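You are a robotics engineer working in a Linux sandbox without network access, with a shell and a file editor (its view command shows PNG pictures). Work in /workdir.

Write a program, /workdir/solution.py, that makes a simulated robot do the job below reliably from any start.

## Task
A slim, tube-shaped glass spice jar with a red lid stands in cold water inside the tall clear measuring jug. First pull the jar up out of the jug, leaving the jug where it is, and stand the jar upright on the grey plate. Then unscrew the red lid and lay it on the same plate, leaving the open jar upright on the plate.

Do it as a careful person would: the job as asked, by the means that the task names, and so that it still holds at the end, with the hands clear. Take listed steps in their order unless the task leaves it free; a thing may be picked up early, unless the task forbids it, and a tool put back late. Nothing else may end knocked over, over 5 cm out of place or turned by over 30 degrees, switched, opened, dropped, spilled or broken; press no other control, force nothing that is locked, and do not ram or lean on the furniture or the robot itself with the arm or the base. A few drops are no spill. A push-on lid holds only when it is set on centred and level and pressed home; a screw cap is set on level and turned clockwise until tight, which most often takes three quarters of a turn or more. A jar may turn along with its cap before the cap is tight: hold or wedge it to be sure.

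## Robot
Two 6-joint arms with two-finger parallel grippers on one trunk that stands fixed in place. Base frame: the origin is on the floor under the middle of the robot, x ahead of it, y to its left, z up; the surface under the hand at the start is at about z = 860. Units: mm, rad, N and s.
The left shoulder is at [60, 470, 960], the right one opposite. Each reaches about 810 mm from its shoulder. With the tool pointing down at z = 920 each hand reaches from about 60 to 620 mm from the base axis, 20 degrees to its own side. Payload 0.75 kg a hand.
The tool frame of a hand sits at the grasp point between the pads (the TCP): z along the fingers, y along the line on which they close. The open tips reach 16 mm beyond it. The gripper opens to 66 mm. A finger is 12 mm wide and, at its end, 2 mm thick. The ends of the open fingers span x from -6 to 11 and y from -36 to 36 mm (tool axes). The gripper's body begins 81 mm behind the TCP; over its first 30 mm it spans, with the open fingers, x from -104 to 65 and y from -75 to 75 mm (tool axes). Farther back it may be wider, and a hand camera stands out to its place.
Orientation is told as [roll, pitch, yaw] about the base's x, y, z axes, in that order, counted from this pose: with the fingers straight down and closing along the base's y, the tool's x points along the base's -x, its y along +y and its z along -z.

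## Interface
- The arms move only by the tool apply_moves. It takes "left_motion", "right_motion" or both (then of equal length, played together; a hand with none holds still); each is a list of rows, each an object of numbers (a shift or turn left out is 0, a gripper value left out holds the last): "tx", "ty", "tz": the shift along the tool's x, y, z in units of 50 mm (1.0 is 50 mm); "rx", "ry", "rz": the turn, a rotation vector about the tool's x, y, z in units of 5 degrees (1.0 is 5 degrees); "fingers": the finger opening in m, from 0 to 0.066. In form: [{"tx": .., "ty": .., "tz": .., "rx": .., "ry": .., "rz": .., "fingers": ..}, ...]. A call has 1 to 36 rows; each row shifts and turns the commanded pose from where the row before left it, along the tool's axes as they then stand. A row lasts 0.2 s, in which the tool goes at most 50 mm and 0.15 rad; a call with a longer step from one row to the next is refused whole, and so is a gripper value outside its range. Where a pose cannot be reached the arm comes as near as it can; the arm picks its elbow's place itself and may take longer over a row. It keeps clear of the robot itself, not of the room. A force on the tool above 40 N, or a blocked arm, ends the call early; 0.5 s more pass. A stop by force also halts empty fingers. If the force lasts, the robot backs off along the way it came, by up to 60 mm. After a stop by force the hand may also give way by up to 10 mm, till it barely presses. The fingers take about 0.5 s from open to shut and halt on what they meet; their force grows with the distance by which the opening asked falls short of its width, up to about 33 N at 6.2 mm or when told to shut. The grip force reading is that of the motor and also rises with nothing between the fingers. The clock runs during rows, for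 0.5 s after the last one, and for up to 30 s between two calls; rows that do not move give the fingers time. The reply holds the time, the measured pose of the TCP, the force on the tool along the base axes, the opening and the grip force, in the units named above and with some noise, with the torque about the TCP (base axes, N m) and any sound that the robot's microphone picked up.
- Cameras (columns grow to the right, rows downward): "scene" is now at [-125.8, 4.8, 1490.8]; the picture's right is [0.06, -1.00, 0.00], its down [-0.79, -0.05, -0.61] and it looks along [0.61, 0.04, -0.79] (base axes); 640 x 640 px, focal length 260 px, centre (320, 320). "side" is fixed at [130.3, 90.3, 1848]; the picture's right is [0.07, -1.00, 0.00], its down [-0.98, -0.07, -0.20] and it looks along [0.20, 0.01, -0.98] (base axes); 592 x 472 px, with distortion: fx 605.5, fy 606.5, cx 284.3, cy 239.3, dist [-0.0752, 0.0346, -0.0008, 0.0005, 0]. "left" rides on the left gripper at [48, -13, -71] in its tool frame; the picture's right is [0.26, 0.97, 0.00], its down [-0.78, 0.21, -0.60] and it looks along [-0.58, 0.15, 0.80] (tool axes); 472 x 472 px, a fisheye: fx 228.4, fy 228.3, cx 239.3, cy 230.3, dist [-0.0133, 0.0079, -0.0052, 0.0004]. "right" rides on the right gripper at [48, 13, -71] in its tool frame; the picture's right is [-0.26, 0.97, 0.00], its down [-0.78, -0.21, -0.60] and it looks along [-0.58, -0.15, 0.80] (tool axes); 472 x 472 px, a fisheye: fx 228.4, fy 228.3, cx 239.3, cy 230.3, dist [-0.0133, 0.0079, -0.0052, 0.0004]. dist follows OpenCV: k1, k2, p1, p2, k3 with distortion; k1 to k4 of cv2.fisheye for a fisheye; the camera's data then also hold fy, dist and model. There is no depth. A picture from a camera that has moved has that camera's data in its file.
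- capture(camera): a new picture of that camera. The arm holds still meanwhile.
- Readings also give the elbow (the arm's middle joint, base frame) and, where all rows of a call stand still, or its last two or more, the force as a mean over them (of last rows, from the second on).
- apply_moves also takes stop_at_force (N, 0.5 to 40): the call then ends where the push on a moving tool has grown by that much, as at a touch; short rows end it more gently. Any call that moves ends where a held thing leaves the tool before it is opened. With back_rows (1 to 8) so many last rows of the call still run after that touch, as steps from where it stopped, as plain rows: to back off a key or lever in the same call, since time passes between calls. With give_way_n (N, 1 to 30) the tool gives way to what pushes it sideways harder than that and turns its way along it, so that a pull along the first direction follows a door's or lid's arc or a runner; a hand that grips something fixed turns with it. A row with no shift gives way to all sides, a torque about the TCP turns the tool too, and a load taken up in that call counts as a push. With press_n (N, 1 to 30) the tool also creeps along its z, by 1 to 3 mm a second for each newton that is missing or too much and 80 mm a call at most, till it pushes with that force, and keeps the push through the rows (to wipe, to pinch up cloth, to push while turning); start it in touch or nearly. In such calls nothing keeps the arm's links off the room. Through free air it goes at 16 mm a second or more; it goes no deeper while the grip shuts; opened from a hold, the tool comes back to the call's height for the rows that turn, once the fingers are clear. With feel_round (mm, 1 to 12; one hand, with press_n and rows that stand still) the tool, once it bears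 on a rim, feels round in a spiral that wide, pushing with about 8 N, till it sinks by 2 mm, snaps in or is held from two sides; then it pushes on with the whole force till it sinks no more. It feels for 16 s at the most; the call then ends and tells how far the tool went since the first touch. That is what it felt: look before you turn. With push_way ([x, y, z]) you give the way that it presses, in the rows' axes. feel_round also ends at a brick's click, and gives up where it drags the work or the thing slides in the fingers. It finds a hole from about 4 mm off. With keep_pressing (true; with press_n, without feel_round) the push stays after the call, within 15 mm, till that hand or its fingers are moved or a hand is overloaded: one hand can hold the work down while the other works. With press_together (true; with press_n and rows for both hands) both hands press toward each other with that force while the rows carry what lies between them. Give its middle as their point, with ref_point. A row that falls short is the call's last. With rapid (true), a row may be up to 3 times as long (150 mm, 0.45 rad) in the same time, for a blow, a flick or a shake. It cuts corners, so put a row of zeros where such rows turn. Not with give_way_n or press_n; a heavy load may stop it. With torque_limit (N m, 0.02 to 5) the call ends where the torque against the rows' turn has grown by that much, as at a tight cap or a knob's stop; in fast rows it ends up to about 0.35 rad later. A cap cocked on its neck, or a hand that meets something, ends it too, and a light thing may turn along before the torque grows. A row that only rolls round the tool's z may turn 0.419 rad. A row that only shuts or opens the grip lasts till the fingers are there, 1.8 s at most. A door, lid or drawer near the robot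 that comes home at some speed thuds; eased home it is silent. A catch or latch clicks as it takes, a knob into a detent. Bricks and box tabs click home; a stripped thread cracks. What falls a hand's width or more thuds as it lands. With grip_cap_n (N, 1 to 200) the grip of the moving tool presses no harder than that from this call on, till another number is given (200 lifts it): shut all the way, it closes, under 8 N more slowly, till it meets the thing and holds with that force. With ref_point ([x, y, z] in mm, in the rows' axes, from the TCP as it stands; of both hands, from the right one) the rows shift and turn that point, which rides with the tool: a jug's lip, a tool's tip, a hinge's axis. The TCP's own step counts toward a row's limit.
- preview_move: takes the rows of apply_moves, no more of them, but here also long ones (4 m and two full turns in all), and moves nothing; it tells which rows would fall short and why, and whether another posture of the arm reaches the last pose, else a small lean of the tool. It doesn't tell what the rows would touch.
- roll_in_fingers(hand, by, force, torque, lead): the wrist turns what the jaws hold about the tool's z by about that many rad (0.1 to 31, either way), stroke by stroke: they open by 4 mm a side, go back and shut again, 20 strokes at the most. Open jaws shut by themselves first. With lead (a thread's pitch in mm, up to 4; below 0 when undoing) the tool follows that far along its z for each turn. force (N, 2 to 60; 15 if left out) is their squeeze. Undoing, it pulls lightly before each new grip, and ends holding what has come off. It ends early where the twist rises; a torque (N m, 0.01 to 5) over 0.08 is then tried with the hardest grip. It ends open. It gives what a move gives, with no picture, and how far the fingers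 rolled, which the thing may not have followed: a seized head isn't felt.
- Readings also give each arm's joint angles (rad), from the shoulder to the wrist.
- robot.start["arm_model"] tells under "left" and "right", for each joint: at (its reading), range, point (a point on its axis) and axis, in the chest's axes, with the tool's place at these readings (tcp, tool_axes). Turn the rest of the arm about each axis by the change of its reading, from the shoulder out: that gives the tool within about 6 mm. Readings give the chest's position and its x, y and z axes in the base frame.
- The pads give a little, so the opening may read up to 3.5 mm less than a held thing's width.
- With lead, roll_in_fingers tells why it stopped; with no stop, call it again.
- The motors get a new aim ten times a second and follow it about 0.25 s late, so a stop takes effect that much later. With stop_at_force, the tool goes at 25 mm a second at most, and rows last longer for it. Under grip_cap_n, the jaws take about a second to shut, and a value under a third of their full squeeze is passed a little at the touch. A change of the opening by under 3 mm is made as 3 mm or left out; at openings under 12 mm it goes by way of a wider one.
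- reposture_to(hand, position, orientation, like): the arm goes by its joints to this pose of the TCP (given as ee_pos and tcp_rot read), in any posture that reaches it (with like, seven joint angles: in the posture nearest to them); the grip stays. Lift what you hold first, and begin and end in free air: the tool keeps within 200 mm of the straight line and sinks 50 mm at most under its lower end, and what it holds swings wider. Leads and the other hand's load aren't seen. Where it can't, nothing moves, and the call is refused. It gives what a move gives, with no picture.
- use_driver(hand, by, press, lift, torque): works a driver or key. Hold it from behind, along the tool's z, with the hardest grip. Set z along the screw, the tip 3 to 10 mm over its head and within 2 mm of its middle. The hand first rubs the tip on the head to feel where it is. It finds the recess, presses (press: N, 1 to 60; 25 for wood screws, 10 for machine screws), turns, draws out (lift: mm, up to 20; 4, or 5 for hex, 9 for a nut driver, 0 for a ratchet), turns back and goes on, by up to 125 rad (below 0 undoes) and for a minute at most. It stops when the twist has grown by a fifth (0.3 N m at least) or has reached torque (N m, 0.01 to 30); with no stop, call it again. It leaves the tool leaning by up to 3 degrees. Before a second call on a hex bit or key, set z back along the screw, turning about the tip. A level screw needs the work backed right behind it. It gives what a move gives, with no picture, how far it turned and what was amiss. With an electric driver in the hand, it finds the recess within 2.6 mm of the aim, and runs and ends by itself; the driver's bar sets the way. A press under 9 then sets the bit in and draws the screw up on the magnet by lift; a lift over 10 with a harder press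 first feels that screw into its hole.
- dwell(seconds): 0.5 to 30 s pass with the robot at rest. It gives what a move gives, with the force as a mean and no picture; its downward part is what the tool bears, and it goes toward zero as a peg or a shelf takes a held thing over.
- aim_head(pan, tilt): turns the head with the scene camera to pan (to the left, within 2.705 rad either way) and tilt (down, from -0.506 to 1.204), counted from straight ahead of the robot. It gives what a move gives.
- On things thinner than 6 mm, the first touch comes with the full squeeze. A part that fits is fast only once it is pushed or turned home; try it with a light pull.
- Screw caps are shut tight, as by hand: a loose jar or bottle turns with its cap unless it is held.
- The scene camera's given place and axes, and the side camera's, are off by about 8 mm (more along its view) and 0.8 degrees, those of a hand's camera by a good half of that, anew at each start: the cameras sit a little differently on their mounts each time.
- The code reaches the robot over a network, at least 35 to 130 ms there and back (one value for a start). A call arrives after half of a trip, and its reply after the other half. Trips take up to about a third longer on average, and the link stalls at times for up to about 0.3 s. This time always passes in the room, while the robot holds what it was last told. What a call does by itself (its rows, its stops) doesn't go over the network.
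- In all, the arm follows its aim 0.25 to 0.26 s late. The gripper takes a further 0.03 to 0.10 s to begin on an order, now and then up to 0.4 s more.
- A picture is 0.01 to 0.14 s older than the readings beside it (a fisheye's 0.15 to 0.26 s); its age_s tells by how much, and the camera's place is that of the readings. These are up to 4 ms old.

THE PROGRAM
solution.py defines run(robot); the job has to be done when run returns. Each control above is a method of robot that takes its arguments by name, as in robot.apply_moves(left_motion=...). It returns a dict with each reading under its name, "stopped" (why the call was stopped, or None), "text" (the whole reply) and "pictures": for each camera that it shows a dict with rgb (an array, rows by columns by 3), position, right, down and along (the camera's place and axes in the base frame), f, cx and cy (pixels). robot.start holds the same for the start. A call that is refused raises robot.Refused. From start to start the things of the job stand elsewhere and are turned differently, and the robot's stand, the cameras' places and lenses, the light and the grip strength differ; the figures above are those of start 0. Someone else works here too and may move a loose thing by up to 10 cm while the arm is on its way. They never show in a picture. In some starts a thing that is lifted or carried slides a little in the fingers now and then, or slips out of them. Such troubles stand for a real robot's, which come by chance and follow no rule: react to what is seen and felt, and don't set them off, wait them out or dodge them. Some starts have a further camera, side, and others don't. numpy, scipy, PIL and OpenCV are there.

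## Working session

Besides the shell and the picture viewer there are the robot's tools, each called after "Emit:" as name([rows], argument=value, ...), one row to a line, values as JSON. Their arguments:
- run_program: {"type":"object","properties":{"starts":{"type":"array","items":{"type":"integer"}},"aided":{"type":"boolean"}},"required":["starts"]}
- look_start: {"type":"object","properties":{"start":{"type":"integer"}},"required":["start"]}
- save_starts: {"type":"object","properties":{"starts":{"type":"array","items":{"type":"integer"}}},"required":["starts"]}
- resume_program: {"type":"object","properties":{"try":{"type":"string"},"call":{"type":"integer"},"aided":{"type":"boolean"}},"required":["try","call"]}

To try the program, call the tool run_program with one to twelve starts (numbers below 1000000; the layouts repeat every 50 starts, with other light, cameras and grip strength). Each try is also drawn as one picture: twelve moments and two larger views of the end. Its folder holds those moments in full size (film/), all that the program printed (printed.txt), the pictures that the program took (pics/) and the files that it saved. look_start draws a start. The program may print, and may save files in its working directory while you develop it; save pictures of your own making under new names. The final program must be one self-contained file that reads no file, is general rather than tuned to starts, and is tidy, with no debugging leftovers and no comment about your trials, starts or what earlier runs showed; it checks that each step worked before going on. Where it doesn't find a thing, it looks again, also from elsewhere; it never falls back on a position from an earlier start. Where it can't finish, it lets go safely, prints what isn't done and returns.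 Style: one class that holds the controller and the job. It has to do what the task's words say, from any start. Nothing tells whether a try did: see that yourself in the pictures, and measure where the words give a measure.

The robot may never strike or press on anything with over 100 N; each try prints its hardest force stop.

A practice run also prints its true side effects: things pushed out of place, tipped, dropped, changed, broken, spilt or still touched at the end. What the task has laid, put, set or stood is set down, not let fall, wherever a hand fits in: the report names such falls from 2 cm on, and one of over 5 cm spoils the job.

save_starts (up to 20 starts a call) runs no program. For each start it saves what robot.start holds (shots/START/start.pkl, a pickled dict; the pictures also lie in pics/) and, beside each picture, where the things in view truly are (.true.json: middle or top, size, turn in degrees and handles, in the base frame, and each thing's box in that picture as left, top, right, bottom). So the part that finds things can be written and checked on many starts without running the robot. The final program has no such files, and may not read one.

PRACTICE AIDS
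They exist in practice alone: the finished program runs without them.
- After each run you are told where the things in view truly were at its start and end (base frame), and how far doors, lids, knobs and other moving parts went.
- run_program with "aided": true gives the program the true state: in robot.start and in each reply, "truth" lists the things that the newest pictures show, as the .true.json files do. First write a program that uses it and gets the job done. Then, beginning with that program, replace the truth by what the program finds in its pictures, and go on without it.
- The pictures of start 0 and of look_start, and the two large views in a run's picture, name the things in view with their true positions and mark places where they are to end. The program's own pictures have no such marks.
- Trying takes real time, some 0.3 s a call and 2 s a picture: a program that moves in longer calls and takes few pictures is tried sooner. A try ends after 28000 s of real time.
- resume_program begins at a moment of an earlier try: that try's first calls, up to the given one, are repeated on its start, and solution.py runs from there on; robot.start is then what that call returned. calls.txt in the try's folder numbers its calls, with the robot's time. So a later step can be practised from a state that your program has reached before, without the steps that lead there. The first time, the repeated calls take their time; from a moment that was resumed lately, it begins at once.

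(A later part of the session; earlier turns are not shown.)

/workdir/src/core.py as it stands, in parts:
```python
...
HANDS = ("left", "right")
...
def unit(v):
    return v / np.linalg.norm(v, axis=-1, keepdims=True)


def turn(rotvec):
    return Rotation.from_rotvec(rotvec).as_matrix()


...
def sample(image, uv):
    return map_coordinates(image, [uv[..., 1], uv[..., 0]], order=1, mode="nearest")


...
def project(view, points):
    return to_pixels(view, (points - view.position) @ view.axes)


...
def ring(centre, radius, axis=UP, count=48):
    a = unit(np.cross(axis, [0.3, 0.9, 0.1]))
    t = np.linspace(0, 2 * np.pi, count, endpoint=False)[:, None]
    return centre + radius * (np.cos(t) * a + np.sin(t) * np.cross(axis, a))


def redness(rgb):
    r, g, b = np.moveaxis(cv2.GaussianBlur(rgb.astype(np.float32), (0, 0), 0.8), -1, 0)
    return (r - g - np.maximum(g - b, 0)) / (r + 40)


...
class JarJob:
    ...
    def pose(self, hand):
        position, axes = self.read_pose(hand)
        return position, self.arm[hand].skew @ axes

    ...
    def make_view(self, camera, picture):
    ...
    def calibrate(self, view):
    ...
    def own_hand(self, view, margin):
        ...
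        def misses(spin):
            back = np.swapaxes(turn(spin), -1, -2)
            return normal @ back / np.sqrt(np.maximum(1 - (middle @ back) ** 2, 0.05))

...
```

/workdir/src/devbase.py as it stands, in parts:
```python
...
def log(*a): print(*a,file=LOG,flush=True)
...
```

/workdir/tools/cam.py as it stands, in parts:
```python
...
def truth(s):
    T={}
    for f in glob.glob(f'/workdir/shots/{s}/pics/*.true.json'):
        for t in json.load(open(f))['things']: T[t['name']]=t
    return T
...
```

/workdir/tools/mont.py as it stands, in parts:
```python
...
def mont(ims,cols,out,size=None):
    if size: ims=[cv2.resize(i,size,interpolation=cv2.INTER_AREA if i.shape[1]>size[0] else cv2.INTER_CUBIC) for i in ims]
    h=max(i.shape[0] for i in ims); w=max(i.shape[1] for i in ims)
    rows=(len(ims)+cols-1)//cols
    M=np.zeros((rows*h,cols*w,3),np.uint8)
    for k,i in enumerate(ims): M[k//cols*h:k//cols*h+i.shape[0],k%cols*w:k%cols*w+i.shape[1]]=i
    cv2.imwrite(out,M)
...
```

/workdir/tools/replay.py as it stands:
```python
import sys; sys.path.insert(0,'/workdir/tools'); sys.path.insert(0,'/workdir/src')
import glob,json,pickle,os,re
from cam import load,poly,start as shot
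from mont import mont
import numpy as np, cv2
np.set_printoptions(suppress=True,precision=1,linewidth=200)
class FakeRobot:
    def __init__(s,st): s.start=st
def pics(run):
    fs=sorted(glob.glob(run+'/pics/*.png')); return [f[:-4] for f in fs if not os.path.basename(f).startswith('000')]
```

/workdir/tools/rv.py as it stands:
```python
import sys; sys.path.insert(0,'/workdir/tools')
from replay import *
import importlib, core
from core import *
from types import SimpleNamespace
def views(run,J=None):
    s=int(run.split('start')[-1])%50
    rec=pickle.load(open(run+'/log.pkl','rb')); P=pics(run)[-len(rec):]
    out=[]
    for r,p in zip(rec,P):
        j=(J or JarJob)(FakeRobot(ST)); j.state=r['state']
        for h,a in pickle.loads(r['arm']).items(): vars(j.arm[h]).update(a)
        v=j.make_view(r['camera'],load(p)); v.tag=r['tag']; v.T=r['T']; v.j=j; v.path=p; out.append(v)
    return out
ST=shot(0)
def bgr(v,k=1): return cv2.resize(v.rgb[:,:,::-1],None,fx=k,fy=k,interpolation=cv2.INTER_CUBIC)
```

View /workdir/out/m.png

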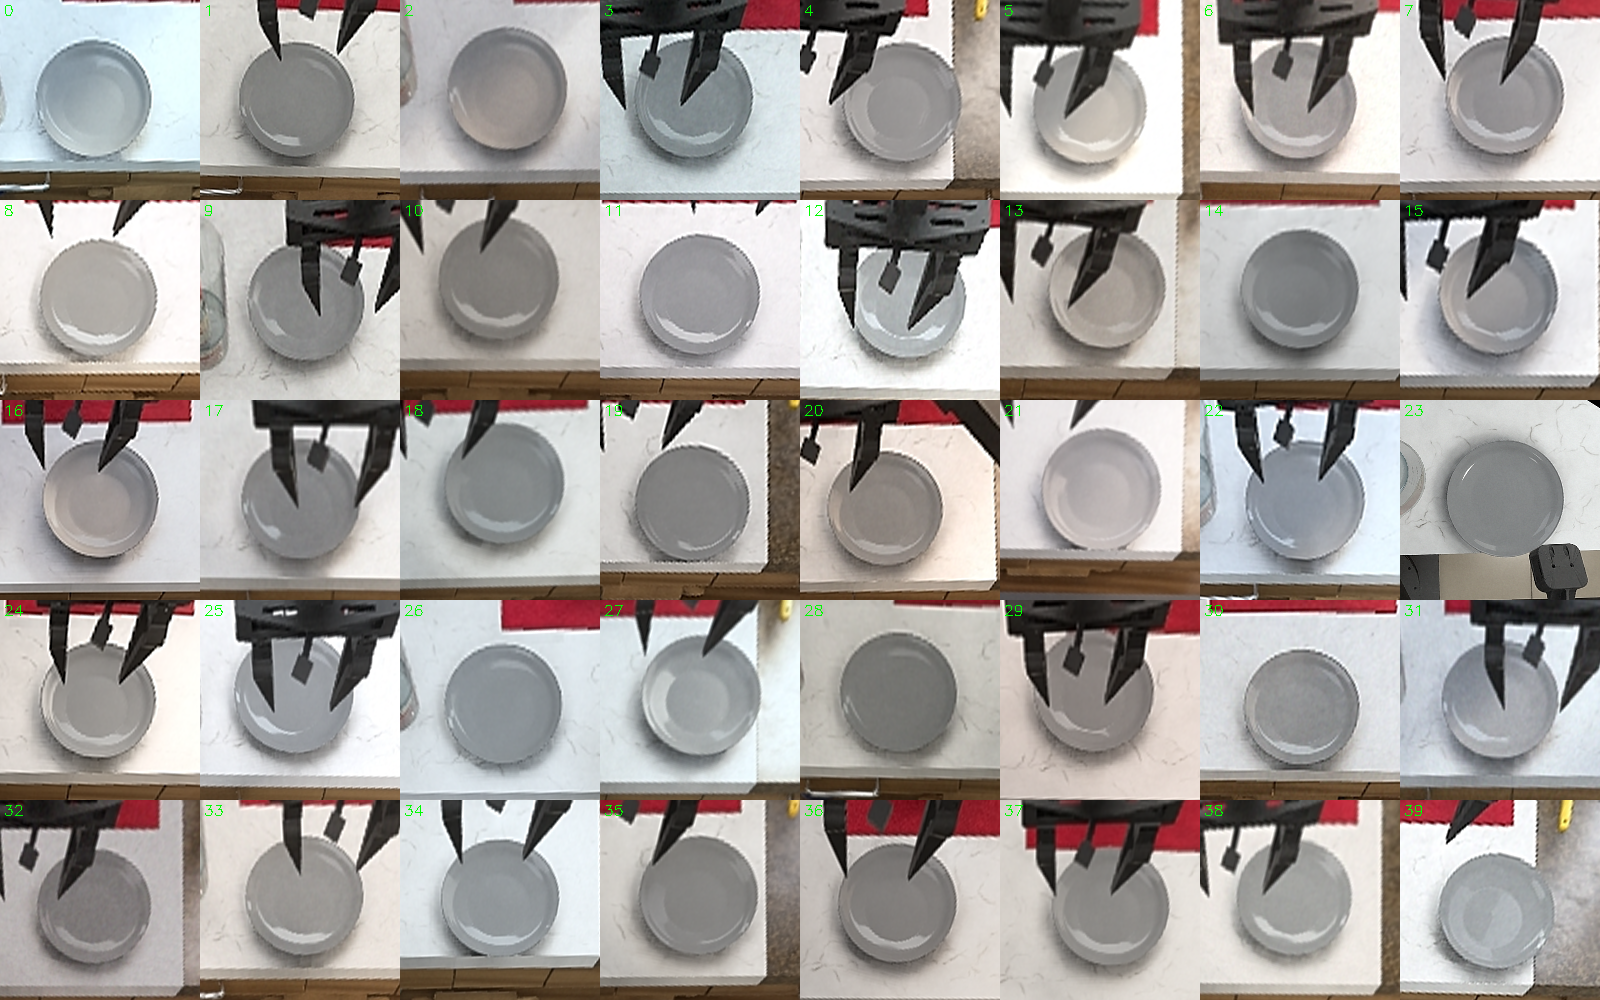

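```bash
cd /workdir; cat > src/plate.py <<'E'
from core import *
PLATE_RADIUS, PLATE_RIM_Z, PLATE_FLOOR_Z = 98.5, 880.0, 866.5
class P(JarJob):
    def hidden(self, view):
        if view.camera in HANDS:
            return self.own_hand(view, 3)
        return np.pad(np.zeros(np.subtract(view.rgb.shape[:2], 2)), 1, constant_values=1)

    def round_places(self, view, near, spread):
        cell = 3.0
        span = np.arange(-spread - 130, spread + 130, cell)
        grid = np.dstack([*np.meshgrid(near[0] + span, near[1] + span), np.full((len(span),) * 2, PLATE_RIM_Z)])
        uv = project(view, grid)
        light = cv2.GaussianBlur(sample(np.log(view.rgb.mean(2) + 30), uv), (0, 0), 1.0)
        slope = cv2.Sobel(light, cv2.CV_64F, 1, 0) + 1j * cv2.Sobel(light, cv2.CV_64F, 0, 1)
        edges = slope ** 2 / (np.abs(slope) ** 2 + 0.15 ** 2) * (sample(view.hidden, uv) == 0)
        steps = np.arange(-40, 41) * cell
        spoke = steps + 1j * steps[:, None]
        band = np.exp(-0.5 * ((np.abs(spoke) - PLATE_RADIUS) / 3) ** 2)
        kernel = band * np.exp(2j * np.angle(spoke)) / band.sum()
        score = sum(cv2.filter2D(part(edges), -1, part(kernel)) for part in (np.real, np.imag))
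        peaks = np.argwhere((score == cv2.dilate(score, np.ones((9, 9)))) & (score > 0.12))
        return sorted(((score[i, k], grid[i, k]) for i, k in peaks), key=lambda peak: -peak[0])[:4]

    def fit_plate(self, view, centre):
        light = np.log(cv2.GaussianBlur(view.rgb.astype(np.float32).mean(2), (0, 0), 0.7) + 30)
        doubt = np.array([300, 300, 8.0, 0.04, 0.04] if view.camera in HANDS else [300, 300, 8.0, 0.003, 0.003])
        pivot = self.pose(view.camera)[0] if view.camera in HANDS else view.position
        spokes = ring(np.zeros(3), 1.0, count=90)

        def rim(change, radius=PLATE_RADIUS):
            return project(view, pivot + (centre + change[:3] + radius * spokes - pivot) @ turn([*change[3:], 0]))

        change = np.zeros(5)
        for reach in (12.0, 6.0, 3.0):
            points = rim(change)
            normals = unit(np.roll(points, 1, 0) - np.roll(points, -1, 0))[:, ::-1] * [1, -1]
            scale = np.abs(((rim(change, PLATE_RADIUS + 1) - points) * normals).sum(1))
            probes = points[:, None] + normals[:, None] * np.outer(np.maximum(reach * scale, 2), np.linspace(-1, 1, 41))[..., None]
            contrast = np.abs(sample(light, probes + normals[:, None]) - sample(light, probes - normals[:, None]))
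            edges = probes[np.arange(len(probes)), contrast.argmax(1)]
            seen = (sample(view.hidden, edges) == 0) & (contrast.max(1) > 0.04)
            fit = least_squares(lambda c: np.r_[((edges - rim(c)) * normals).sum(1) * seen / 0.5, c / doubt],
                                change, loss="cauchy", x_scale=[1, 1, 1, 0.005, 0.005])
            change = fit.x
        good = seen & (np.abs(fit.fun[:len(seen)]) < 1.6)
        inside = np.vstack([rim(change, radius)[good] for radius in (60, 75, 90)])
        colour = np.column_stack([sample(view.rgb[..., k].astype(float), inside) for k in range(3)])
        grey = np.mean(np.ptp(colour, axis=1) < 0.3 * colour.max(1) + 5) if good.any() else 0
        return SimpleNamespace(centre=centre + change[:3], spin=np.array([*change[3:], 0]), share=good.mean(), grey=grey, edges=edges, good=good)
E
cat > tools/t_plate.py <<'E'
import sys,time; sys.path.insert(0,'tools')
from rv import *
from cam import truth
from plate import P
ims=[]
for s in range(40):
    st=shot(s); j=P(FakeRobot(st)); c=np.array(truth(s)['side plate']['centre'])+[0,0,10]; line=f'{s:2d}'
    for cam in ('scene','side','right','left'):
        v=j.make_view(cam,st['pictures'][cam])
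        if cam in HANDS: j.calibrate(v)
        v.hidden=j.hidden(v); t=time.time()
        C=j.round_places(v,np.array([430,0,880.]),450); F=[j.fit_plate(v,p) for _,p in C]
        ok=[np.linalg.norm((f.centre-c)[:2])<50 for f in F]
        a=max([(f.share,f.grey,sc[0],i) for i,(f,o,sc) in enumerate(zip(F,ok,C)) if o],default=None); b=max([(f.share,f.grey,sc[0]) for f,o,sc in zip(F,ok,C) if not o],default=(0,0,0))
        line+=f' | {cam[:2]} '+(f'{a[0]:.2f} {a[1]:.1f} {a[2]:.2f} {np.round(F[a[3]].centre-c).astype(int)}' if a else '----').ljust(29)+f' x{b[0]:.2f} {b[1]:.1f} {b[2]:.2f}'
    print(line)
E
python3 tools/t_plate.py
```

```text
 0 | sc 0.92 1.0 0.78 [ 7 11 -3]      x0.61 0.9 0.39 | si 0.88 1.0 0.82 [-5  7  9]      x0.28 1.0 0.39 | ri ----                          x0.39 1.0 0.20 | le 0.37 1.0 0.40 [-21  27   3]   x0.37 1.0 0.25
 1 | sc 0.84 1.0 0.63 [  9 -12  -3]   x0.47 1.0 0.33 | si 0.92 1.0 0.79 [13 -1  2]      x0.50 1.0 0.33 | ri 0.76 1.0 0.67 [-1 -5  9]      x0.54 0.3 0.36 | le 0.26 1.0 0.28 [-16  11   6]   x0.27 1.0 0.28
 2 | sc 0.92 1.0 0.72 [ -8 -11   3]   x0.42 0.4 0.34 | si 0.92 1.0 0.77 [ 4  5 -2]      x0.37 1.0 0.27 | ri ----                          x0.41 0.9 0.23 | le 0.40 1.0 0.37 [-7 -1  2]      x0.49 0.8 0.26
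 3 | sc 0.72 1.0 0.52 [-46 -15   1]   x0.43 1.0 0.34 | si 0.97 1.0 0.82 [-2  0 11]      x0.37 0.9 0.46 | ri 0.68 1.0 0.58 [-7  3  0]      x0.62 0.2 0.39 | le ----                          x0.44 0.8 0.26
 4 | sc 0.76 1.0 0.56 [-13   1  11]   x0.47 0.9 0.31 | si ----                          x0.52 0.9 0.46 | ri 0.37 1.0 0.42 [-12   4  -2]   x0.40 0.8 0.35 | le ----                          x0.33 1.0 0.20
 5 | sc 0.72 1.0 0.58 [-24 -28  43]   x0.47 0.3 0.38 | si 0.94 1.0 0.74 [-2  7 19]      x0.44 0.9 0.52 | ri 0.66 1.0 0.55 [0 5 1]         x0.61 0.1 0.25 | le ----                          x0.46 1.0 0.25
 6 | sc ----                          x0.62 1.0 0.53 | si 0.88 1.0 0.73 [ 4 -9 20]      x0.38 0.5 0.35 | ri 0.73 1.0 0.55 [27 -3 15]      x0.63 1.0 0.39 | le ----                          x0.56 1.0 0.24
 7 | sc 0.82 1.0 0.65 [ 3 -6  7]      x0.43 1.0 0.34 | si 0.84 1.0 0.63 [8 1 5]         x0.20 1.0 0.31 | ri 0.69 1.0 0.50 [ 5 16  1]      x0.47 1.0 0.45 | le ----                          x0.29 1.0 0.32
 8 | sc 0.87 1.0 0.74 [1 4 7]         x0.44 1.0 0.34 | si 0.84 1.0 0.67 [11 -7 20]      x0.31 1.0 0.31 | ri 0.57 1.0 0.60 [-26  -9  -3]   x0.34 1.0 0.39 | le 0.41 1.0 0.44 [ -2  34 -55]   x0.46 1.0 0.24
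 9 | sc 0.73 1.0 0.56 [-9 -8  8]      x0.54 1.0 0.38 | si 0.90 1.0 0.69 [ 21 -33  18]   x0.27 0.9 0.30 | ri 0.66 1.0 0.64 [ -5 -12  -3]   x0.58 0.7 0.40 | le 0.23 1.0 0.34 [-2 31 -1]      x0.43 1.0 0.32
10 | sc ----                          x0.74 1.0 0.49 | si 0.94 1.0 0.78 [ 0  2 15]      x0.51 0.9 0.45 | ri 0.69 1.0 0.69 [ 1 -1  7]      x0.54 0.2 0.36 | le ----                          x0.48 1.0 0.31
11 | sc 0.90 1.0 0.64 [-6  7 20]      x0.69 1.0 0.51 | si 0.66 1.0 0.58 [ 4 10 -9]      x0.36 1.0 0.36 | ri 0.83 1.0 0.69 [-3 19  0]      x0.58 1.0 0.38 | le ----                          x0.63 1.0 0.25
12 | sc 0.62 1.0 0.57 [  2 -14   0]   x0.47 1.0 0.32 | si 0.83 1.0 0.64 [3 9 6]         x0.36 0.2 0.34 | ri 0.69 1.0 0.51 [35 -3  7]      x0.66 0.9 0.38 | le ----                          x0.42 1.0 0.27
13 | sc 0.80 1.0 0.70 [  6 -10   2]   x0.53 1.0 0.36 | si 0.86 1.0 0.77 [-2 -4 -2]      x0.38 1.0 0.29 | ri 0.63 1.0 0.53 [ 9 22  0]      x0.39 0.9 0.39 | le ----                          x0.43 0.9 0.27
14 | sc 0.87 1.0 0.79 [10  3 11]      x0.74 1.0 0.54 | si 0.93 1.0 0.72 [ 3  9 24]      x0.34 0.3 0.35 | ri ----                          x0.38 1.0 0.23 | le ----                          x0.46 1.0 0.29
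15 | sc 0.82 1.0 0.61 [-7 -5 26]      x0.49 1.0 0.33 | si 0.88 1.0 0.70 [-15   1  13]   x0.52 1.0 0.34 | ri 0.62 1.0 0.65 [-23   5 -19]   x0.60 0.6 0.38 | le ----                          x0.31 1.0 0.23
16 | sc 0.87 1.0 0.71 [-1 -8  1]      x0.51 1.0 0.33 | si ----                          x0.93 1.0 0.72 | ri 0.77 1.0 0.56 [ 5 -7  5]      x0.51 1.0 0.34 | le 0.36 1.0 0.33 [-10   1  -1]   x0.33 1.0 0.30
17 | sc 0.78 1.0 0.53 [-12  -1  16]   x0.61 1.0 0.34 | si 0.77 1.0 0.73 [12  4 11]      x0.24 0.9 0.39 | ri 0.64 1.0 0.56 [-4  6 -3]      x0.63 0.9 0.31 | le ----                          x0.46 0.7 0.33
18 | sc 0.82 1.0 0.64 [12  1 20]      x0.71 1.0 0.56 | si 0.86 1.0 0.72 [ 5  1 14]      x0.39 1.0 0.35 | ri 0.66 1.0 0.68 [ 8 13  7]      x0.54 0.3 0.45 | le ----                          x0.29 0.8 0.20
19 | sc 0.78 1.0 0.74 [-16  14 -10]   x0.53 1.0 0.30 | si ----                          x0.82 1.0 0.61 | ri 0.68 1.0 0.65 [-1  2  6]      x0.47 0.9 0.32 | le ----                          x0.36 1.0 0.25
20 | sc 0.80 1.0 0.66 [ 4 25  9]      x0.46 0.9 0.35 | si 0.93 1.0 0.74 [-7 -2 14]      x0.29 0.4 0.31 | ri 0.72 1.0 0.66 [ 2 -3  8]      x0.66 0.4 0.33 | le 0.33 1.0 0.38 [26 38 -1]      x0.46 0.8 0.26
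21 | sc 0.92 1.0 0.71 [ 1  6 23]      x0.47 1.0 0.38 | si 0.47 1.0 0.42 [-13  12  23]   x0.27 1.0 0.38 | ri 0.79 1.0 0.65 [ 6 11  0]      x0.54 1.0 0.33 | le ----                          x0.50 1.0 0.34
22 | sc 0.80 1.0 0.47 [-14  -6  19]   x0.50 1.0 0.39 | si 0.63 1.0 0.52 [-2  1  9]      x0.49 0.8 0.39 | ri 0.82 1.0 0.66 [ 1 -3  5]      x0.57 1.0 0.33 | le 0.41 1.0 0.32 [ 4  2 -1]      x0.41 0.7 0.27
23 | sc 0.90 1.0 0.67 [25 -7  3]      x0.19 1.0 0.31 | si 0.31 1.0 0.44 [-17  13  25]   x0.48 0.9 0.50 | ri 0.71 1.0 0.53 [10 -6  4]      x0.57 0.9 0.47 | le 0.29 1.0 0.28 [-24 -16   3]   x0.34 1.0 0.26
24 | sc 0.77 1.0 0.50 [ 4 -7 -1]      x0.53 1.0 0.31 | si 0.82 1.0 0.75 [ 9  0 -3]      x0.27 1.0 0.24 | ri 0.78 1.0 0.66 [-3 -7  1]      x0.64 0.9 0.36 | le 0.24 1.0 0.30 [-15  36  -4]   x0.59 1.0 0.32
25 | sc 0.66 1.0 0.46 [-3  5 18]      x0.54 1.0 0.44 | si 0.98 1.0 0.78 [-5 -1 15]      x0.26 1.0 0.32 | ri 0.88 1.0 0.79 [ -1 -12   2]   x0.69 0.2 0.36 | le 0.20 1.0 0.27 [-6 37 -1]      x0.30 1.0 0.27
26 | sc 0.41 1.0 0.62 [-18  -2  -9]   x0.79 1.0 0.68 | si 0.93 1.0 0.79 [ -2 -10  16]   x0.52 1.0 0.46 | ri ----                          x0.34 0.7 0.18 | le 0.64 1.0 0.63 [-7 -2  1]      x0.49 1.0 0.35
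27 | sc 0.90 1.0 0.71 [-7  5 17]      x0.42 1.0 0.36 | si 0.68 1.0 0.58 [-6  2 10]      x0.42 0.9 0.40 | ri 0.73 1.0 0.63 [4 2 4]         x0.50 0.1 0.41 | le ----                          x0.30 1.0 0.21
28 | sc ----                          x0.73 1.0 0.71 | si 0.80 1.0 0.71 [-1  5  2]      x0.47 1.0 0.31 | ri ----                          x0.41 1.0 0.21 | le 0.52 1.0 0.64 [-11  17 -17]   x0.36 1.0 0.27
29 | sc 0.71 1.0 0.42 [-18  -6   1]   x0.44 1.0 0.34 | si 0.97 1.0 0.83 [-4  1  5]      x0.30 1.0 0.29 | ri 0.73 1.0 0.63 [-6 -5  1]      x0.68 0.2 0.36 | le ----                          x0.53 1.0 0.27
30 | sc 0.92 1.0 0.78 [-8 -3 -1]      x0.62 0.9 0.35 | si 0.76 1.0 0.79 [ 2 13  6]      x0.47 1.0 0.30 | ri ----                          x0.40 0.7 0.26 | le ----                          x0.44 1.0 0.26
31 | sc 0.74 1.0 0.58 [-3  1  5]      x0.69 1.0 0.51 | si 0.88 1.0 0.61 [2 2 2]         x0.31 1.0 0.29 | ri 0.68 1.0 0.40 [-4 12 -7]      x0.62 1.0 0.43 | le 0.40 1.0 0.35 [-9  4 -2]      x0.52 1.0 0.40
32 | sc 0.88 1.0 0.65 [  4   6 -12]   x0.44 0.6 0.33 | si 0.98 1.0 0.83 [-2 -7 12]      x0.42 0.8 0.43 | ri 0.69 1.0 0.64 [-2 -4  6]      x0.62 0.2 0.31 | le ----                          x0.48 1.0 0.26
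33 | sc 0.80 1.0 0.58 [-1 -4 10]      x0.68 1.0 0.49 | si 0.93 1.0 0.77 [ 3 -6 -8]      x0.34 1.0 0.29 | ri 0.74 1.0 0.71 [-3 -8  0]      x0.51 0.9 0.36 | le 0.32 1.0 0.41 [-33 -25  -2]   x0.44 0.7 0.26
34 | sc 0.79 1.0 0.60 [-2  2  9]      x0.59 1.0 0.46 | si 0.89 1.0 0.75 [10 -7  3]      x0.38 1.0 0.24 | ri 0.68 1.0 0.63 [-1  4  8]      x0.42 1.0 0.23 | le 0.37 1.0 0.34 [-10   6  -1]   x0.47 0.7 0.24
35 | sc 0.81 1.0 0.70 [ 2  6 10]      x0.76 1.0 0.54 | si 0.84 1.0 0.72 [-4 -4  9]      x0.32 1.0 0.42 | ri 0.48 1.0 0.50 [-15  26 -17]   x0.52 1.0 0.37 | le ----                          x0.40 0.9 0.30
36 | sc 0.84 1.0 0.61 [-14   7  13]   x0.67 1.0 0.50 | si ----                          x0.70 1.0 0.74 | ri 0.76 1.0 0.55 [ 5 12 -1]      x0.57 0.3 0.32 | le ----                          x0.30 1.0 0.29
37 | sc 0.72 1.0 0.50 [-22 -31  18]   x0.58 1.0 0.47 | si 0.92 1.0 0.78 [-4  2  2]      x0.38 1.0 0.36 | ri 0.71 1.0 0.62 [-6 -2  2]      x0.60 0.2 0.48 | le ----                          x0.48 0.8 0.29
38 | sc 0.80 1.0 0.61 [ 7 -1  3]      x0.41 0.2 0.32 | si 0.93 1.0 0.79 [-2  3 16]      x0.41 0.9 0.52 | ri 0.48 1.0 0.70 [-29   1  -8]   x0.61 0.6 0.38 | le ----                          x0.21 1.0 0.14
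39 | sc 0.79 1.0 0.60 [-12   3  -4]   x0.49 0.2 0.41 | si 0.58 1.0 0.37 [-3 -2  7]      x0.44 0.7 0.41 | ri 0.50 1.0 0.47 [ -8  12 -12]   x0.62 0.1 0.37 | le ----                          x0.19 1.0 0.17
```

```bash
cd /workdir; python3 - <<'E'
s=open('src/plate.py').read()
s=s.replace("98.5, 880.0","99.7, 880.0")
s=s.replace("class P(JarJob):",'''
def robust_fit(misses, start, doubt):
    def costs(change):
        miss = misses(change)
        return np.r_[np.sign(miss) * np.sqrt(np.log1p(miss ** 2)), change / doubt]
    return least_squares(costs, start, x_scale=np.minimum(doubt, 10.0)).x


class P(JarJob):''')
s=s.replace('''        pivot = self.pose(view.camera)[0] if view.camera in HANDS else view.position
''','')
s=s.replace("pivot + (centre + change[:3] + radius * spokes - pivot) @ turn([*change[3:], 0]))","centre + change[:3] + radius * spokes @ turn([*change[3:], 0]))")
s=s.replace("[300, 300, 8.0, 0.003, 0.003]","[300, 300, 2.0, 0.003, 0.003]").replace("[300, 300, 8.0, 0.04, 0.04]","[300, 300, 5.0, 0.03, 0.03]")
s=s.replace('''            fit = least_squares(lambda c: np.r_[((edges - rim(c)) * normals).sum(1) * seen / 0.5, c / doubt],
                                change, loss="cauchy", x_scale=[1, 1, 1, 0.005, 0.005])
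            change = fit.x
        good = seen & (np.abs(fit.fun[:len(seen)]) < 1.6)''','''            change = robust_fit(lambda c: ((edges - rim(c)) * normals).sum(1) * seen / 0.7, change, doubt)
        good = seen & (np.abs(((edges - rim(change)) * normals).sum(1)) < 0.8)''')
open('src/plate.py','w').write(s)
E
python3 tools/t_plate.py | cut -c1-158
```

```text
 0 | sc 0.92 1.0 0.76 [ 8 11 -5]      x0.51 0.9 0.38 | si 0.89 1.0 0.84 [-3  7 -1]      x0.31 1.0 0.38 | ri ----                          x0.36 1.0 0.20 | le 
 1 | sc 0.71 1.0 0.65 [ 8  6 -6]      x0.40 1.0 0.35 | si 0.92 1.0 0.76 [ 7 -3 -5]      x0.39 1.0 0.33 | ri 0.74 1.0 0.70 [-1 -3  5]      x0.51 0.3 0.32 | le 
 2 | sc 0.88 1.0 0.77 [ 13 -12   7]   x0.42 0.5 0.35 | si 0.93 1.0 0.74 [-2 -1 -3]      x0.26 1.0 0.28 | ri ----                          x0.38 1.0 0.23 | le 
 3 | sc 0.73 1.0 0.55 [ 2 12  4]      x0.22 1.0 0.32 | si 0.99 1.0 0.85 [-3  1  1]      x0.37 0.8 0.47 | ri 0.69 1.0 0.63 [-7  6  0]      x0.56 0.2 0.38 | le 
 4 | sc 0.76 1.0 0.58 [-4 -3  2]      x0.33 0.2 0.32 | si ----                          x0.38 0.9 0.47 | ri 0.37 1.0 0.43 [ 7 -2 10]      x0.29 1.0 0.35 | le 
 5 | sc 0.47 1.0 0.58 [-6 18  0]      x0.46 0.2 0.38 | si 0.90 1.0 0.78 [-4  8  4]      x0.38 0.8 0.39 | ri 0.67 1.0 0.56 [5 2 0]         x0.50 0.2 0.31 | le 
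 6 | sc 0.51 1.0 0.51 [ 3  2 -1]      x0.38 1.0 0.33 | si 0.84 1.0 0.77 [-2 -8  2]      x0.31 0.7 0.41 | ri 0.73 1.0 0.55 [24 -1  4]      x0.61 1.0 0.39 | le 
 7 | sc 0.81 1.0 0.66 [ 9 -8  0]      x0.40 1.0 0.33 | si 0.87 1.0 0.63 [ 7 -5 -3]      x0.28 1.0 0.31 | ri 0.68 1.0 0.52 [14 11  5]      x0.50 1.0 0.46 | le 
 8 | sc 0.84 1.0 0.74 [5 3 0]         x0.40 1.0 0.31 | si 0.86 1.0 0.73 [10 -7  6]      x0.28 0.9 0.33 | ri 0.59 1.0 0.63 [-11 -14   0]   x0.40 1.0 0.39 | le 
 9 | sc 0.73 1.0 0.56 [-2 -9  1]      x0.51 0.6 0.36 | si 0.72 1.0 0.75 [-4 -6 -5]      x0.24 1.0 0.33 | ri 0.56 1.0 0.64 [-18   2  -5]   x0.59 0.6 0.41 | le 
10 | sc 0.78 1.0 0.60 [30  4  7]      x0.44 1.0 0.37 | si 0.94 1.0 0.81 [1 2 2]         x0.38 0.8 0.42 | ri 0.69 1.0 0.72 [-4  0 -2]      x0.49 0.4 0.36 | le 
11 | sc 0.86 1.0 0.71 [5 2 7]         x0.32 0.6 0.30 | si 0.62 1.0 0.59 [ 7 -4  3]      x0.33 1.0 0.36 | ri 0.83 1.0 0.73 [ 7 12  1]      x0.56 1.0 0.39 | le 
12 | sc 0.59 1.0 0.55 [  4 -14  -2]   x0.43 1.0 0.32 | si 0.81 1.0 0.70 [ 5 -6  6]      x0.32 0.2 0.35 | ri 0.79 1.0 0.52 [  9 -22   3]   x0.66 0.9 0.39 | le 
13 | sc 0.79 1.0 0.70 [ 19 -11   1]   x0.36 1.0 0.33 | si 0.86 1.0 0.76 [ -1 -15   0]   x0.29 1.0 0.28 | ri 0.63 1.0 0.54 [18 20  3]      x0.44 0.9 0.26 | le 
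14 | sc 0.87 1.0 0.80 [18  1  1]      x0.51 1.0 0.35 | si 0.93 1.0 0.77 [-3 11  3]      x0.30 0.6 0.44 | ri ----                          x0.32 1.0 0.23 | le 
15 | sc 0.79 1.0 0.64 [9 4 3]         x0.37 1.0 0.33 | si 0.83 1.0 0.73 [-11   0  -3]   x0.43 1.0 0.35 | ri 0.53 1.0 0.62 [-34   3  -7]   x0.66 0.6 0.37 | le 
16 | sc 0.84 1.0 0.70 [ 5 -1 -3]      x0.48 1.0 0.36 | si 0.86 1.0 0.74 [8 6 0]         x0.34 0.9 0.55 | ri 0.77 1.0 0.60 [ 12 -14   6]   x0.49 1.0 0.34 | le 
17 | sc 0.77 1.0 0.55 [-1 -1  3]      x0.33 1.0 0.34 | si 0.78 1.0 0.78 [13 -1  0]      x0.29 0.9 0.40 | ri 0.64 1.0 0.57 [ 0  7 -3]      x0.68 0.1 0.30 | le 
18 | sc 0.83 1.0 0.68 [24 -5  6]      x0.49 0.9 0.35 | si 0.84 1.0 0.77 [2 0 2]         x0.29 0.5 0.33 | ri 0.67 1.0 0.69 [ 7 21 -5]      x0.56 0.3 0.46 | le 
19 | sc 0.73 1.0 0.75 [-4 14 -2]      x0.40 0.5 0.35 | si 0.68 1.0 0.62 [ 1  1 -1]      x0.31 0.9 0.53 | ri 0.59 1.0 0.62 [-16  10 -10]   x0.38 0.9 0.31 | le 
20 | sc 0.76 1.0 0.70 [-8 26 -5]      x0.38 1.0 0.33 | si 0.93 1.0 0.79 [-9 -3  2]      x0.31 0.5 0.32 | ri 0.70 1.0 0.68 [-4 -3 -1]      x0.53 0.9 0.33 | le 
21 | sc 0.87 1.0 0.75 [13  1  7]      x0.47 0.6 0.33 | si 0.54 1.0 0.43 [-6  7  0]      x0.24 0.9 0.36 | ri 0.80 1.0 0.65 [11  8 -2]      x0.56 0.1 0.31 | le 
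22 | sc 0.74 1.0 0.49 [-2 -8  4]      x0.43 1.0 0.39 | si 0.61 1.0 0.54 [ 1 -2 -1]      x0.42 0.8 0.40 | ri 0.82 1.0 0.68 [ 5 -9  5]      x0.59 0.9 0.41 | le 
23 | sc 0.84 1.0 0.67 [  3 -10  -3]   x0.20 1.0 0.30 | si 0.29 1.0 0.43 [-7  9  1]      x0.48 0.9 0.49 | ri 0.72 1.0 0.56 [ 11 -17   4]   x0.58 0.9 0.48 | le 
24 | sc 0.78 1.0 0.47 [ 5  2 -4]      x0.47 0.2 0.36 | si 0.84 1.0 0.75 [-4  3  0]      x0.22 1.0 0.31 | ri 0.77 1.0 0.69 [-7 -8 -6]      x0.56 0.9 0.36 | le 
25 | sc 0.59 1.0 0.49 [10 10  2]      x0.44 1.0 0.33 | si 0.99 1.0 0.84 [-7  1  3]      x0.23 1.0 0.38 | ri 0.71 1.0 0.80 [-12 -11  -5]   x0.72 0.9 0.46 | le 
26 | sc 0.83 1.0 0.71 [-6 -5  1]      x0.56 0.0 0.37 | si 0.91 1.0 0.84 [  2 -10   2]   x0.40 1.0 0.44 | ri ----                          x0.37 0.7 0.20 | le 
27 | sc 0.89 1.0 0.74 [4 1 5]         x0.30 1.0 0.35 | si 0.63 1.0 0.58 [-6  1 -1]      x0.42 0.8 0.39 | ri 0.73 1.0 0.62 [ 3  2 -1]      x0.44 0.1 0.39 | le 
28 | sc 0.80 1.0 0.73 [12  4  1]      x0.48 0.9 0.37 | si 0.78 1.0 0.71 [ 4 -2 -2]      x0.38 0.9 0.32 | ri ----                          x0.44 1.0 0.20 | le 
29 | sc 0.56 1.0 0.46 [14  9  2]      x0.39 1.0 0.34 | si 0.96 1.0 0.85 [-5  4 -3]      x0.28 1.0 0.29 | ri 0.73 1.0 0.66 [-3 -4 -3]      x0.60 0.3 0.34 | le 
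30 | sc 0.88 1.0 0.75 [-7 -3 -4]      x0.48 0.9 0.36 | si 0.77 1.0 0.79 [1 1 2]         x0.28 1.0 0.28 | ri ----                          x0.39 0.6 0.25 | le 
31 | sc 0.77 1.0 0.57 [2 0 0]         x0.42 0.8 0.31 | si 0.84 1.0 0.65 [  3 -11   5]   x0.26 1.0 0.29 | ri 0.67 1.0 0.44 [17  9  7]      x0.63 1.0 0.42 | le 
32 | sc 0.68 1.0 0.67 [-2  8 -8]      x0.36 1.0 0.31 | si 0.98 1.0 0.87 [-2 -7  0]      x0.44 0.8 0.42 | ri 0.69 1.0 0.67 [-5 -5 -2]      x0.56 0.9 0.42 | le 
33 | sc 0.80 1.0 0.60 [ 7 -6  2]      x0.41 0.4 0.30 | si 0.89 1.0 0.76 [-7 -4 -3]      x0.31 0.9 0.33 | ri 0.74 1.0 0.71 [-7 -7 -6]      x0.46 1.0 0.36 | le 
34 | sc 0.78 1.0 0.59 [4 0 0]         x0.44 1.0 0.32 | si 0.86 1.0 0.73 [ 3 -4 -3]      x0.34 1.0 0.24 | ri 0.68 1.0 0.64 [0 9 2]         x0.34 1.0 0.40 | le 
35 | sc 0.80 1.0 0.73 [8 3 1]         x0.43 0.9 0.37 | si 0.83 1.0 0.77 [-5 -5 -1]      x0.22 0.6 0.36 | ri 0.66 1.0 0.51 [19  4  7]      x0.50 1.0 0.44 | le 
36 | sc 0.83 1.0 0.63 [-6  6  3]      x0.38 0.7 0.38 | si 0.64 1.0 0.77 [ 4 -7 -1]      x0.32 0.8 0.40 | ri 0.76 1.0 0.58 [ 9 -3  0]      x0.48 0.4 0.32 | le 
37 | sc 0.70 1.0 0.50 [-10 -17   1]   x0.46 0.3 0.37 | si 0.91 1.0 0.79 [ -4 -12   2]   x0.47 1.0 0.34 | ri 0.68 1.0 0.66 [-5  3 -4]      x0.62 0.2 0.47 | le 
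38 | sc 0.66 1.0 0.63 [ 8  9 -3]      x0.44 0.1 0.33 | si 0.93 1.0 0.80 [-5 -6  1]      x0.34 0.6 0.42 | ri 0.48 1.0 0.66 [-24   8 -13]   x0.59 0.6 0.38 | le 
39 | sc 0.80 1.0 0.55 [-13   3  -4]   x0.42 0.4 0.33 | si 0.58 1.0 0.41 [-5 -5 -1]      x0.41 0.9 0.51 | ri 0.49 1.0 0.47 [ -7 -18  10]   x0.54 0.1 0.36 | le 
```

```bash
cd /workdir; cat > tools/t_foot.py <<'E'
import sys; sys.path.insert(0,'tools')
from rv import *
from plate import robust_fit
V=views('runs/009_start7')
t=np.linspace(0,2*np.pi,72,endpoint=False); N=np.column_stack([np.cos(t),np.sin(t)])
def outline(v,top,axis,rings):
    uv=project(v,np.vstack([ring(top-axis*d,r,axis,90) for d,r in rings])); return uv[(uv@N.T).argmax(0)]
def rings(p): return ((0,17.8),(1.5,19.3),(18,19.3),(p[0]-p[2]-6,p[1]),(p[0]-p[2],p[1]),(p[0]-.3*p[2],p[1]-.3*p[2]),(p[0],p[1]-p[2]))
S=[V[i] for i in (1,2,3)]; x=np.array([179,65,1058,0,0,100,20,2.])
ax=lambda x:unit(np.array([x[3],x[4],1]))
for reach in (12,8,5,3,2):
    E=[]
    for v in S:
        red=redness(v.rgb); o=outline(v,x[:3],ax(x),rings(x[5:])); pr=o[:,None]+N[:,None]*np.linspace(-reach,reach,61)[:,None]
        f=sample(red,pr-N[:,None])-sample(red,pr+N[:,None]); E.append((pr[np.arange(72),f.argmax(1)],f.max(1)>.04))
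    r=least_squares(lambda x:np.concatenate([((e-outline(v,x[:3],ax(x),rings(x[5:])))*N).sum(1)*s for v,(e,s) in zip(S,E)]),x,loss='cauchy',f_scale=.7,x_scale=[1,1,1,.01,.01,1,1,1]); x=r.x
    print(np.round(x,3).tolist(),(np.abs(r.fun)<1).mean())
ims=[]
for v,(e,s) in zip(S,E):
    im=bgr(v,2); o=outline(v,x[:3],ax(x),rings(x[5:]))
    for p in o: cv2.circle(im,tuple(np.round((p+.5)*2-.5).astype(int).tolist()),2,(0,255,0),-1)
    for p in e[s]: cv2.circle(im,tuple(np.round((p+.5)*2-.5).astype(int).tolist()),1,(255,0,0),-1)
    ims.append(im[60:760,220:720])
mont(ims,3,'out/m.png')
E
python3 tools/t_foot.py
```

```text
[176.917, 64.083, 1057.824, -0.156, -0.043, 105.579, 17.109, 3.426] 0.6527777777777778
[178.438, 65.428, 1057.85, -0.11, 0.025, 101.481, 19.177, 1.088] 0.5185185185185185
[177.837, 64.782, 1057.155, -0.101, 0.041, 99.86, 19.972, 1.373] 0.5648148148148148
[177.726, 64.549, 1057.117, -0.098, 0.032, 98.872, 20.496, -0.018] 0.6064814814814815
[177.72, 64.53, 1057.04, -0.096, 0.036, 98.92, 20.502, 0.488] 0.6388888888888888
```

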